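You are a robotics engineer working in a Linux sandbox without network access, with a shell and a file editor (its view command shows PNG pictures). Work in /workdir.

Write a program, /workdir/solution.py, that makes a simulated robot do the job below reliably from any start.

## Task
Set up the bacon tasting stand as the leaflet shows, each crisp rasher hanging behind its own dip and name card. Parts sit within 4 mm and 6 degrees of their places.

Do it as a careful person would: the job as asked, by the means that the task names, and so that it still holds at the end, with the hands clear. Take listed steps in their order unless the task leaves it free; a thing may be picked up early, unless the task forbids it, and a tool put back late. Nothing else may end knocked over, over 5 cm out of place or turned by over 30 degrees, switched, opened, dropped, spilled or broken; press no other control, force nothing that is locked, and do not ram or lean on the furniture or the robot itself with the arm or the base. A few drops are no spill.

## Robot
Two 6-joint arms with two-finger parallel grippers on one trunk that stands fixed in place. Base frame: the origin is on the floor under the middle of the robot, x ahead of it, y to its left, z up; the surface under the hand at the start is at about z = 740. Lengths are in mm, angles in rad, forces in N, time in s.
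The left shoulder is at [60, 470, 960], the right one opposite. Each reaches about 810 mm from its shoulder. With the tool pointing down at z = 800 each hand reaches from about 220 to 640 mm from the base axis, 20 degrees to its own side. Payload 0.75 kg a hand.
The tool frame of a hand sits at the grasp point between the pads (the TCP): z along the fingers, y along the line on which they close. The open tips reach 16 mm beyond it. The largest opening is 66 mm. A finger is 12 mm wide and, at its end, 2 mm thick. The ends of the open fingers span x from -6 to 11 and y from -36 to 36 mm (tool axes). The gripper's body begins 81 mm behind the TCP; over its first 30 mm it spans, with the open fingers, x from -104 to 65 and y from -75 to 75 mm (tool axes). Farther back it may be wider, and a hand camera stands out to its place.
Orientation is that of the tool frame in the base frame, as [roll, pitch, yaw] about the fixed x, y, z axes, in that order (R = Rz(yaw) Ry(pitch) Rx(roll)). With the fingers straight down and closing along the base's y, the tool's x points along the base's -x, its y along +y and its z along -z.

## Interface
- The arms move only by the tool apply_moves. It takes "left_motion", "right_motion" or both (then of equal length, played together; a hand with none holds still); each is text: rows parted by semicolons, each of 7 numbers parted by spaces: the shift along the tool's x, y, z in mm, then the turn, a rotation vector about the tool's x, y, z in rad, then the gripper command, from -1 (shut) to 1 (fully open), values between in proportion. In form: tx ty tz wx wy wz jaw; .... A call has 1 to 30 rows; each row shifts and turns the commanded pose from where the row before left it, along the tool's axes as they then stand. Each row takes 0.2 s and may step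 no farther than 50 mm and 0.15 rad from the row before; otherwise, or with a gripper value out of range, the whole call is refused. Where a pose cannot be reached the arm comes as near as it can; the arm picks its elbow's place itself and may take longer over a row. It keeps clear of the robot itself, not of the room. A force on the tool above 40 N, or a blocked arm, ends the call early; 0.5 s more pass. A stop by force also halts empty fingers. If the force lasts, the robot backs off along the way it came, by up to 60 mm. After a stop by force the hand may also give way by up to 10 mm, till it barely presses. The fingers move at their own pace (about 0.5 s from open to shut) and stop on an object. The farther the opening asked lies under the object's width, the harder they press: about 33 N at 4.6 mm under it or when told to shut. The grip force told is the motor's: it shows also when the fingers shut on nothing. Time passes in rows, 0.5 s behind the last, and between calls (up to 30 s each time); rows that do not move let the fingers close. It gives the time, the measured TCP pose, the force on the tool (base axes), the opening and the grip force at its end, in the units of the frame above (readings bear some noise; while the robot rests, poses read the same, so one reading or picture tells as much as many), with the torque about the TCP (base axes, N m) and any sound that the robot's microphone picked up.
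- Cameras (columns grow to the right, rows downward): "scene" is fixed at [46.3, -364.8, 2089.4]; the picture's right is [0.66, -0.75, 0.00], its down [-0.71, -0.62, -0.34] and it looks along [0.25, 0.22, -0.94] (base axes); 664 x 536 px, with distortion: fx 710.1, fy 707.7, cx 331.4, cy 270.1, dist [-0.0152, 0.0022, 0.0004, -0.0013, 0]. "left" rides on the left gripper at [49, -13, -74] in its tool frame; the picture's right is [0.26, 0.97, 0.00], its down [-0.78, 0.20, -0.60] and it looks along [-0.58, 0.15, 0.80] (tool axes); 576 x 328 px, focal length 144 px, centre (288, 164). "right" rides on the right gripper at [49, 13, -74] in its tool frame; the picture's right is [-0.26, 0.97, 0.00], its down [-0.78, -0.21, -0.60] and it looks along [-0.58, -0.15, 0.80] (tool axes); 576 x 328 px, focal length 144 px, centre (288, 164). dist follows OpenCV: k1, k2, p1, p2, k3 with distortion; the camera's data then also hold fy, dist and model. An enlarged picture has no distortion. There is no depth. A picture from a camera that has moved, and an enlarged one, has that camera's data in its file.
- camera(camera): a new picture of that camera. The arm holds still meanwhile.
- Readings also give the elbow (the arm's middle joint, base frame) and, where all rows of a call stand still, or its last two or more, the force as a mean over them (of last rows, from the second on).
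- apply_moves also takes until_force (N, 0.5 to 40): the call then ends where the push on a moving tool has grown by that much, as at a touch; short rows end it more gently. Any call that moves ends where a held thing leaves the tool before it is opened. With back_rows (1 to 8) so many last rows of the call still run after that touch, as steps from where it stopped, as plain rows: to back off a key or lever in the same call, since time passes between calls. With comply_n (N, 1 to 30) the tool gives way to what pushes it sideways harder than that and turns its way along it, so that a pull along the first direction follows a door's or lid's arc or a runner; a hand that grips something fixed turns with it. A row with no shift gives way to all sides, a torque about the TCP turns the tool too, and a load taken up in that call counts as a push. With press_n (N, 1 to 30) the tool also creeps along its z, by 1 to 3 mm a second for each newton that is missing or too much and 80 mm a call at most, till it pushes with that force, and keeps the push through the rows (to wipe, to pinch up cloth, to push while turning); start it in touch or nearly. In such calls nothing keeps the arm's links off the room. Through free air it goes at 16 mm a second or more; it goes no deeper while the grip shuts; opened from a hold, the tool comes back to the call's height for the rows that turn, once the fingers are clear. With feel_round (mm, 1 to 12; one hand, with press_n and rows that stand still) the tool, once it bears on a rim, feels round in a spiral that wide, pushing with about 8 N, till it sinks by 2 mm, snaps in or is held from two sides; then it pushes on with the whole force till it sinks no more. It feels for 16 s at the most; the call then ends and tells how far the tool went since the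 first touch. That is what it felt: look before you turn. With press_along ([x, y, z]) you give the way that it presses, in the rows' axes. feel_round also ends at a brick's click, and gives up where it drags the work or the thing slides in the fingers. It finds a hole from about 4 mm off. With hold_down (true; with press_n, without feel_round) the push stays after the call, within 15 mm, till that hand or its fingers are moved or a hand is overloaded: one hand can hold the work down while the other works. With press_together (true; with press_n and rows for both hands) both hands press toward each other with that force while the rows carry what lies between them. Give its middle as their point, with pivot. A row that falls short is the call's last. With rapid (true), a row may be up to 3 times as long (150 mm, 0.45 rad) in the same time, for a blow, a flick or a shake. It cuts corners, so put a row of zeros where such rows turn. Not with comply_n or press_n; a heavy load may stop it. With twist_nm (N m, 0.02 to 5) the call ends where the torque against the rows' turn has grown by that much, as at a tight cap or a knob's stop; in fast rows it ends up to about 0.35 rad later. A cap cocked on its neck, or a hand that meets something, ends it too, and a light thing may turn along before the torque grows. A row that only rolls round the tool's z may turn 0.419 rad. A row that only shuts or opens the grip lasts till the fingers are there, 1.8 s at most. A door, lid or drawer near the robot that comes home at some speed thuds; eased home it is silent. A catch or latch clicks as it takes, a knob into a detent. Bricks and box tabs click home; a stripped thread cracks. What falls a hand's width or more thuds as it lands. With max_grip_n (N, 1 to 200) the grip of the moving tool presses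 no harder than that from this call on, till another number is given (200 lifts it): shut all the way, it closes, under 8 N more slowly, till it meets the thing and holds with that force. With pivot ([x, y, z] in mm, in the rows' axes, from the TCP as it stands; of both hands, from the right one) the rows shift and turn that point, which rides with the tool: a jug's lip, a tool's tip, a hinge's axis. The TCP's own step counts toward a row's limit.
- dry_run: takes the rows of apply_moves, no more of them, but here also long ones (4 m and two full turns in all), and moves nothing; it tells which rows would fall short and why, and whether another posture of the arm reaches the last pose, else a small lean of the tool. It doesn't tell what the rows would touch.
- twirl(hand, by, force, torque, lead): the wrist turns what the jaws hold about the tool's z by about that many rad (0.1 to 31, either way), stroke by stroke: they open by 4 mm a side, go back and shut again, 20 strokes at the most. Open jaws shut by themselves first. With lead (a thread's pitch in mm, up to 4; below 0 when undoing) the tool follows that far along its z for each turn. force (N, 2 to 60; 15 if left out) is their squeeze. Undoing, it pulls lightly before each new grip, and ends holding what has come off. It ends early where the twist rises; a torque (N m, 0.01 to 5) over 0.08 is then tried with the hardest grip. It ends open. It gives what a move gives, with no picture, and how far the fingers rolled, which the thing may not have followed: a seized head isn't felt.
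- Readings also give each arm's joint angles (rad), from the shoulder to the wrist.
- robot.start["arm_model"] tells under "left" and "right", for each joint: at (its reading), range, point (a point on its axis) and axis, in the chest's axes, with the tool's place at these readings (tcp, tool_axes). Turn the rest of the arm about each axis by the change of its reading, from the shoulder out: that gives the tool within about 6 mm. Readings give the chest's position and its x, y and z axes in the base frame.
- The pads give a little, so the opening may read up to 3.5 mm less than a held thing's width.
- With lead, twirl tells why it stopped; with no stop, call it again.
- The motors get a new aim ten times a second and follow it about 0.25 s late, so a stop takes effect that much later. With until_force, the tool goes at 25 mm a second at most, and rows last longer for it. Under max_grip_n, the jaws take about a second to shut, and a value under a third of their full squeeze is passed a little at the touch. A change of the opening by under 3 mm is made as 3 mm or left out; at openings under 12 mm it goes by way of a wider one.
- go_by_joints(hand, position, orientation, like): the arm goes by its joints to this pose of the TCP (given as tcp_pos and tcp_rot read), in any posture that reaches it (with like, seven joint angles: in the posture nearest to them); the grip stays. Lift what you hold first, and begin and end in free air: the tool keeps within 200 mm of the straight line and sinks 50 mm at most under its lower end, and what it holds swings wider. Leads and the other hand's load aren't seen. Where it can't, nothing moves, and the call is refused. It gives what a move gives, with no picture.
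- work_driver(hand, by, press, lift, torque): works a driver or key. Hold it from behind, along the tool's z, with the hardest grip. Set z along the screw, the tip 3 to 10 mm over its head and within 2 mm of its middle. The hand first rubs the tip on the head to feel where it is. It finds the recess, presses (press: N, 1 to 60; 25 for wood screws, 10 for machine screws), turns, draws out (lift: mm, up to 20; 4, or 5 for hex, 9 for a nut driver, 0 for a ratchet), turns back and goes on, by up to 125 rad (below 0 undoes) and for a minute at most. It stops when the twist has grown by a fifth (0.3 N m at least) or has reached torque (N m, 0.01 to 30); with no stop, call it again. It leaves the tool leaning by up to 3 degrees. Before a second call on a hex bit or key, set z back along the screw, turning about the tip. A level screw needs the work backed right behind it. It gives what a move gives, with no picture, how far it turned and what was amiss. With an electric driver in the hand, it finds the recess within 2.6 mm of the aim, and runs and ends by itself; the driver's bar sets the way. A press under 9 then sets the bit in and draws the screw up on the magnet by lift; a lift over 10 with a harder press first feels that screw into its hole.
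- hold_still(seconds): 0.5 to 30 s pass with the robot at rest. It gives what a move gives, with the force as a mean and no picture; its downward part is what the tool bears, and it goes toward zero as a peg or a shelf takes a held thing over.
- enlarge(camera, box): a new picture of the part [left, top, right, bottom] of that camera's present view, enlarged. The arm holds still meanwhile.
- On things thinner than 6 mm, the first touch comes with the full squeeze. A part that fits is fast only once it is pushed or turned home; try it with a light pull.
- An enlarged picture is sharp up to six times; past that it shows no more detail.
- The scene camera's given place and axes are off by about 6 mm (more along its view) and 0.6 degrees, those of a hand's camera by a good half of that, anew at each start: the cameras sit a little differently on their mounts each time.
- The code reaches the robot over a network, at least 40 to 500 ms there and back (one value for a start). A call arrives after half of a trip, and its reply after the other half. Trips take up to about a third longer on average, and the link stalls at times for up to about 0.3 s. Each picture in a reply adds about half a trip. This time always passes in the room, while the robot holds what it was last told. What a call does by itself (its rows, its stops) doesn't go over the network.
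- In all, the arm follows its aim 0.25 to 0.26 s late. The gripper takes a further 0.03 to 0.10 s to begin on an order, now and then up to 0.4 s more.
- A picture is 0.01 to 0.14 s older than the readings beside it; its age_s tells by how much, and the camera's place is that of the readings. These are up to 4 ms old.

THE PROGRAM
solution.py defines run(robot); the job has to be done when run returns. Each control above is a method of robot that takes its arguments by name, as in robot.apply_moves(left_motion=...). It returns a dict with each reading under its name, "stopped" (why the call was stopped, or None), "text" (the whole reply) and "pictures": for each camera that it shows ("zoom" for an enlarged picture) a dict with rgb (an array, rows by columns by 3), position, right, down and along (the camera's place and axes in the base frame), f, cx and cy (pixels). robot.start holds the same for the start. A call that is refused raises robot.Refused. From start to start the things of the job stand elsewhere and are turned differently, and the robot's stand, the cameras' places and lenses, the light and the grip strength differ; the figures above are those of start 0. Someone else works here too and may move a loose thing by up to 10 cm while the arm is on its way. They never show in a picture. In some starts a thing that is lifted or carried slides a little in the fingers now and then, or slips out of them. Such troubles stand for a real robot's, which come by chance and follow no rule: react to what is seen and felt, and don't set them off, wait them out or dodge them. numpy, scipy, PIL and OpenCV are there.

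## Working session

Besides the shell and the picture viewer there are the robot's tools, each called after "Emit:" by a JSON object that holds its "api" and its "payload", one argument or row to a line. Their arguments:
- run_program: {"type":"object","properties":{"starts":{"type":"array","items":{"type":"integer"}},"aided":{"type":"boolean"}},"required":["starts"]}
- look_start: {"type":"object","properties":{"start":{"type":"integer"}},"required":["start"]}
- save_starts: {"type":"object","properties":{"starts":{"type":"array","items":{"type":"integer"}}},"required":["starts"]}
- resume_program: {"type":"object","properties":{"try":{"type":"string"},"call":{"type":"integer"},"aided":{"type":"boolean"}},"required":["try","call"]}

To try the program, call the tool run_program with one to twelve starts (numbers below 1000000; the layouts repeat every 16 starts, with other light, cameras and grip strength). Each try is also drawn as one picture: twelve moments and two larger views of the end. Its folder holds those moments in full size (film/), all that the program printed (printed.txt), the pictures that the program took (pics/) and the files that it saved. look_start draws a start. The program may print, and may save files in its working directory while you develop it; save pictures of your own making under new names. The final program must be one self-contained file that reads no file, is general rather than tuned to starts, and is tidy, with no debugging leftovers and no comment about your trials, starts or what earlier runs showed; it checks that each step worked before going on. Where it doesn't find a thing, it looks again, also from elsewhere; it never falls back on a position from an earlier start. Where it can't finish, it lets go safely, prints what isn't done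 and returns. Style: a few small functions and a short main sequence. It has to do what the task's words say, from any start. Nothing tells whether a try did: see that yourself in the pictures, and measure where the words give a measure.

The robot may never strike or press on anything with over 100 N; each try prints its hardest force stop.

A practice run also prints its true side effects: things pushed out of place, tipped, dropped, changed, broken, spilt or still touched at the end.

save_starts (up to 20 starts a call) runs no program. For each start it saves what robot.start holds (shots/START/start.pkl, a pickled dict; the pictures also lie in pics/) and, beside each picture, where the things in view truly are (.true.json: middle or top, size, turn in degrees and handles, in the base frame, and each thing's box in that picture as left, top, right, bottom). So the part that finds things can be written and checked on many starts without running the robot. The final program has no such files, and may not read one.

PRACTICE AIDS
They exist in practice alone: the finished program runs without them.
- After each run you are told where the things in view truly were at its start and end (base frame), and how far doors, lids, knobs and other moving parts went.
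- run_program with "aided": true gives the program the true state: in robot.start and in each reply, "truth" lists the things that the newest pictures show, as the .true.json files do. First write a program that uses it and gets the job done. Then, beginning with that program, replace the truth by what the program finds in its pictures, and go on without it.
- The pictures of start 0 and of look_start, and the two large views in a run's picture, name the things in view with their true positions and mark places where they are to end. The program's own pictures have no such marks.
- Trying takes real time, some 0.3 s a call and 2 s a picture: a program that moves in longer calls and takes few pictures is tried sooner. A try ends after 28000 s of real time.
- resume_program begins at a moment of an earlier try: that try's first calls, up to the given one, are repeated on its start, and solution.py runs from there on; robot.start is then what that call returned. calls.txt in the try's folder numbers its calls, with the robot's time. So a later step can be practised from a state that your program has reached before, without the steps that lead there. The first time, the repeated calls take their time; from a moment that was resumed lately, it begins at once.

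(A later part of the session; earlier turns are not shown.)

Emit:
{"api": "run_program", "payload": {
  "starts": [138,139,140,149]
}}

```text
start 138: the program ran to its end; ended at 1264 s after 583 calls; force stops 0; side effects: none; picture: runs/047_start138/film.png
truly, at the start (base frame, mm): walnut tasting stand middle [488.0, -69.0, 758.0], turned -88.0 degrees; brass post middle [362.0, 243.0, 829.0], turned -83.0 degrees; brass post middle [368.0, 189.0, 829.0], turned -83.0 degrees; bacon rail middle [336.0, -130.0, 747.0], turned -88.0 degrees; crisp maple rasher middle [611.0, -419.0, 815.0], turned -8.0 degrees; mustard cup middle [452.0, 319.0, 758.0], turned -40.0 degrees; maple name card middle [599.0, 178.0, 774.0], turned -92.0 degrees; crisp pepper rasher middle [488.0, -401.0, 815.0], turned -8.0 degrees; barbecue sauce cup middle [656.0, -136.0, 758.0], turned -6.0 degrees; pepper name card middle [503.0, 182.0, 774.0], turned -92.0 degrees; crisp chilli rasher middle [672.0, -428.0, 815.0], turned -8.0 degrees; ketchup cup middle [561.0, 288.0, 758.0], turned 43.0 degrees; chilli name card middle [551.0, 180.0, 774.0], turned -92.0 degrees; crisp herb rasher middle [549.0, -410.0, 815.0], turned -8.0 degrees; herb dip cup middle [663.0, 250.0, 758.0], turned -15.0 degrees; herb name card middle [455.0, 184.0, 774.0], turned -92.0 degrees
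truly, at the end (base frame, mm): walnut tasting stand middle [488.0, -68.0, 758.0], turned -88.0 degrees; brass post middle [532.0, 101.0, 833.0], turned -90.0 degrees; brass post middle [544.0, -234.0, 833.0], turned -157.0 degrees; bacon rail middle [538.0, -67.0, 905.0], turned -88.0 degrees; crisp maple rasher middle [533.0, 53.0, 871.0], turned 92.0 degrees; mustard cup middle [472.0, 50.0, 766.0], turned -57.0 degrees; maple name card middle [415.0, 50.0, 784.0], turned -88.0 degrees; crisp pepper rasher middle [536.0, -28.0, 871.0], turned 91.0 degrees; barbecue sauce cup middle [476.0, -28.0, 766.0], turned -14.0 degrees; pepper name card middle [418.0, -32.0, 784.0], turned -88.0 degrees; crisp chilli rasher middle [539.0, -107.0, 871.0], turned 91.0 degrees; ketchup cup middle [478.0, -110.0, 766.0], turned 66.0 degrees; chilli name card middle [422.0, -112.0, 784.0], turned -88.0 degrees; crisp herb rasher middle [542.0, -186.0, 871.0], turned 91.0 degrees; herb dip cup middle [481.0, -189.0, 766.0], turned -33.0 degrees; herb name card middle [424.0, -192.0, 784.0], turned -88.0 degrees
the stand is set up

start 139: the program ran to its end; ended at 160 s after 60 calls; force stops 0; side effects: none; picture: runs/047_start139/film.png
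truly, at the start (base frame, mm): walnut tasting stand middle [399.0, -165.0, 758.0], turned -94.0 degrees; brass post middle [216.0, 134.0, 829.0], turned -91.0 degrees; brass post middle [214.0, 80.0, 829.0], turned -91.0 degrees; bacon rail middle [536.0, -164.0, 747.0], turned -90.0 degrees; crisp maple rasher middle [434.0, -485.0, 815.0], turned 27.0 degrees; mustard cup middle [648.0, 195.0, 758.0], turned 26.0 degrees; maple name card middle [437.0, 118.0, 774.0], turned -85.0 degrees; crisp pepper rasher middle [324.0, -542.0, 815.0], turned 27.0 degrees; barbecue sauce cup middle [488.0, 205.0, 758.0], turned -96.0 degrees; pepper name card middle [341.0, 110.0, 774.0], turned -85.0 degrees; crisp chilli rasher middle [489.0, -457.0, 815.0], turned 27.0 degrees; ketchup cup middle [250.0, 214.0, 758.0], turned 115.0 degrees; chilli name card middle [389.0, 114.0, 774.0], turned -85.0 degrees; crisp herb rasher middle [379.0, -514.0, 815.0], turned 27.0 degrees; herb dip cup middle [338.0, 248.0, 758.0], turned 57.0 degrees; herb name card middle [294.0, 106.0, 774.0], turned -85.0 degrees
truly, at the end (base frame, mm): walnut tasting stand middle [399.0, -165.0, 758.0], turned -94.0 degrees; brass post middle [216.0, 134.0, 829.0], turned -91.0 degrees; brass post middle [214.0, 80.0, 829.0], turned -91.0 degrees; bacon rail middle [536.0, -164.0, 747.0], turned -90.0 degrees; crisp maple rasher middle [434.0, -485.0, 815.0], turned 27.0 degrees; mustard cup middle [648.0, 195.0, 758.0], turned 26.0 degrees; maple name card middle [437.0, 118.0, 774.0], turned -85.0 degrees; crisp pepper rasher middle [324.0, -542.0, 815.0], turned 27.0 degrees; barbecue sauce cup middle [488.0, 205.0, 758.0], turned -96.0 degrees; crisp chilli rasher middle [489.0, -457.0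, 815.0], turned 27.0 degrees; ketchup cup middle [250.0, 214.0, 758.0], turned 115.0 degrees; chilli name card middle [389.0, 114.0, 774.0], turned -85.0 degrees; crisp herb rasher middle [379.0, -514.0, 815.0], turned 27.0 degrees; herb dip cup middle [338.0, 248.0, 758.0], turned 57.0 degrees; herb name card middle [294.0, 106.0, 774.0], turned -85.0 degrees; grate leg middle [287.0, 854.0, 778.0], turned -90.0 degrees
the left camera does not find the stand
not done: the maple cup, the pepper cup, the chilli cup, the herb cup, the maple card, the pepper card, the chilli card, the herb card, the first post, the second post, the rail, the maple rasher, the pepper rasher, the chilli rasher, the herb rasher

start 140: the program ran to its end; ended at 1643 s after 444 calls; force stops 0; side effects: none; picture: runs/047_start140/film.png
truly, at the start (base frame, mm): walnut tasting stand middle [441.0, -215.0, 758.0], turned -93.0 degrees; brass post middle [258.0, -10.0, 829.0], turned -108.0 degrees; brass post middle [241.0, -61.0, 829.0], turned -108.0 degrees; bacon rail middle [272.0, -321.0, 747.0], turned 75.0 degrees; crisp maple rasher middle [385.0, -578.0, 815.0], turned -7.0 degrees; mustard cup middle [588.0, 71.0, 758.0], turned 111.0 degrees; maple name card middle [505.0, 38.0, 774.0], turned -89.0 degrees; crisp pepper rasher middle [262.0, -563.0, 815.0], turned -7.0 degrees; barbecue sauce cup middle [404.0, 206.0, 758.0], turned 50.0 degrees; pepper name card middle [409.0, 36.0, 774.0], turned -89.0 degrees; crisp chilli rasher middle [447.0, -586.0, 815.0], turned -7.0 degrees; ketchup cup middle [239.0, 157.0, 758.0], turned 84.0 degrees; chilli name card middle [457.0, 37.0, 774.0], turned -89.0 degrees; crisp herb rasher middle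 [324.0, -571.0, 815.0], turned -7.0 degrees; herb dip cup middle [346.0, 120.0, 758.0], turned 104.0 degrees; herb name card middle [361.0, 35.0, 774.0], turned -89.0 degrees
truly, at the end (base frame, mm): walnut tasting stand middle [441.0, -215.0, 758.0], turned -93.0 degrees; brass post middle [258.0, -10.0, 829.0], turned -108.0 degrees; brass post middle [241.0, -61.0, 829.0], turned -108.0 degrees; bacon rail middle [272.0, -321.0, 747.0], turned 75.0 degrees; crisp maple rasher middle [385.0, -578.0, 815.0], turned -7.0 degrees; mustard cup middle [588.0, 71.0, 758.0], turned 111.0 degrees; maple name card middle [505.0, 38.0, 774.0], turned -89.0 degrees; crisp pepper rasher middle [262.0, -563.0, 815.0], turned -7.0 degrees; barbecue sauce cup middle [404.0, 206.0, 758.0], turned 50.0 degrees; pepper name card middle [409.0, 36.0, 774.0], turned -89.0 degrees; crisp chilli rasher middle [447.0, -586.0, 815.0], turned -7.0 degrees; chilli name card middle [457.0, 37.0, 774.0], turned -89.0 degrees; crisp herb rasher middle [324.0, -571.0, 815.0], turned -7.0 degrees; herb dip cup middle [346.0, 120.0, 758.0], turned 104.0 degrees; herb name card middle [361.0, 35.0, 774.0], turned -89.0 degrees; grate leg middle [337.0, 804.0, 778.0], turned -90.0 degrees
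the herb cup is not where it was
the pepper cup is not where it was
the maple cup is not where it was
the herb cup is not where it was
the pepper cup is not where it was
the maple cup is not where it was
the herb cup is not where it was
the pepper cup is not where it was
the maple cup is not where it was
gave up on the herb cup, the pepper cup, the maple cup
not done: the maple cup, the pepper cup, the herb cup, the maple card, the pepper card, the chilli card, the herb card, the first post, the second post, the rail, the maple rasher, the pepper rasher, the chilli rasher, the herb rasher

start 149: the program ran to its end; ended at 1755 s after 704 calls; force stops 0; side effects: tb herb broken; picture: runs/047_start149/film.png
truly, at the start (base frame, mm): walnut tasting stand middle [465.0, -71.0, 758.0], turned -86.0 degrees; brass post middle [271.0, 188.0, 829.0], turned -108.0 degrees; brass post middle [254.0, 136.0, 829.0], turned -108.0 degrees; bacon rail middle [257.0, -144.0, 747.0], turned -88.0 degrees; crisp maple rasher middle [436.0, -437.0, 815.0], turned -9.0 degrees; mustard cup middle [456.0, 317.0, 758.0], turned 114.0 degrees; maple name card middle [488.0, 200.0, 774.0], turned -85.0 degrees; crisp pepper rasher middle [313.0, -417.0, 815.0], turned -9.0 degrees; barbecue sauce cup middle [659.0, 304.0, 758.0], turned -157.0 degrees; pepper name card middle [392.0, 191.0, 774.0], turned -85.0 degrees; crisp chilli rasher middle [497.0, -447.0, 815.0], turned -9.0 degrees; ketchup cup middle [340.0, 294.0, 758.0], turned -67.0 degrees; chilli name card middle [440.0, 196.0, 774.0], turned -85.0 degrees; crisp herb rasher middle [375.0, -427.0, 815.0], turned -9.0 degrees; herb dip cup middle [581.0, 260.0, 758.0], turned 108.0 degrees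; herb name card middle [344.0, 186.0, 774.0], turned -85.0 degrees
truly, at the end (base frame, mm): walnut tasting stand middle [465.0, -70.0, 758.0], turned -86.0 degrees; brass post middle [526.0, -234.0, 833.0], turned -79.0 degrees; brass post middle [503.0, 101.0, 833.0], turned -75.0 degrees; bacon rail middle [515.0, -67.0, 905.0], turned -86.0 degrees; crisp maple rasher middle [507.0, 53.0, 871.0], turned 94.0 degrees; mustard cup middle [445.0, 47.0, 766.0], turned 99.0 degrees; maple name card middle [389.0, 44.0, 784.0], turned -86.0 degrees; crisp pepper rasher middle [512.0, -30.0, 871.0], turned 92.0 degrees; barbecue sauce cup middle [451.0, -32.0, 766.0], turned -172.0 degrees; pepper name card middle [395.0, -35.0, 784.0], turned -86.0 degrees; crisp chilli rasher middle [517.0, -107.0, 871.0], turned 93.0 degrees; ketchup cup middle [457.0, -112.0, 766.0], turned -32.0 degrees; chilli name card middle [400.0, -116.0, 784.0], turned -86.0 degrees; crisp herb rasher middle [523.0, -183.0, 871.0], turned 93.0 degrees; herb dip cup middle [461.0, -191.0, 766.0], turned 43.0 degrees; herb name card middle [405.0, -196.0, 784.0], turned -86.0 degrees
the stand is set up
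```

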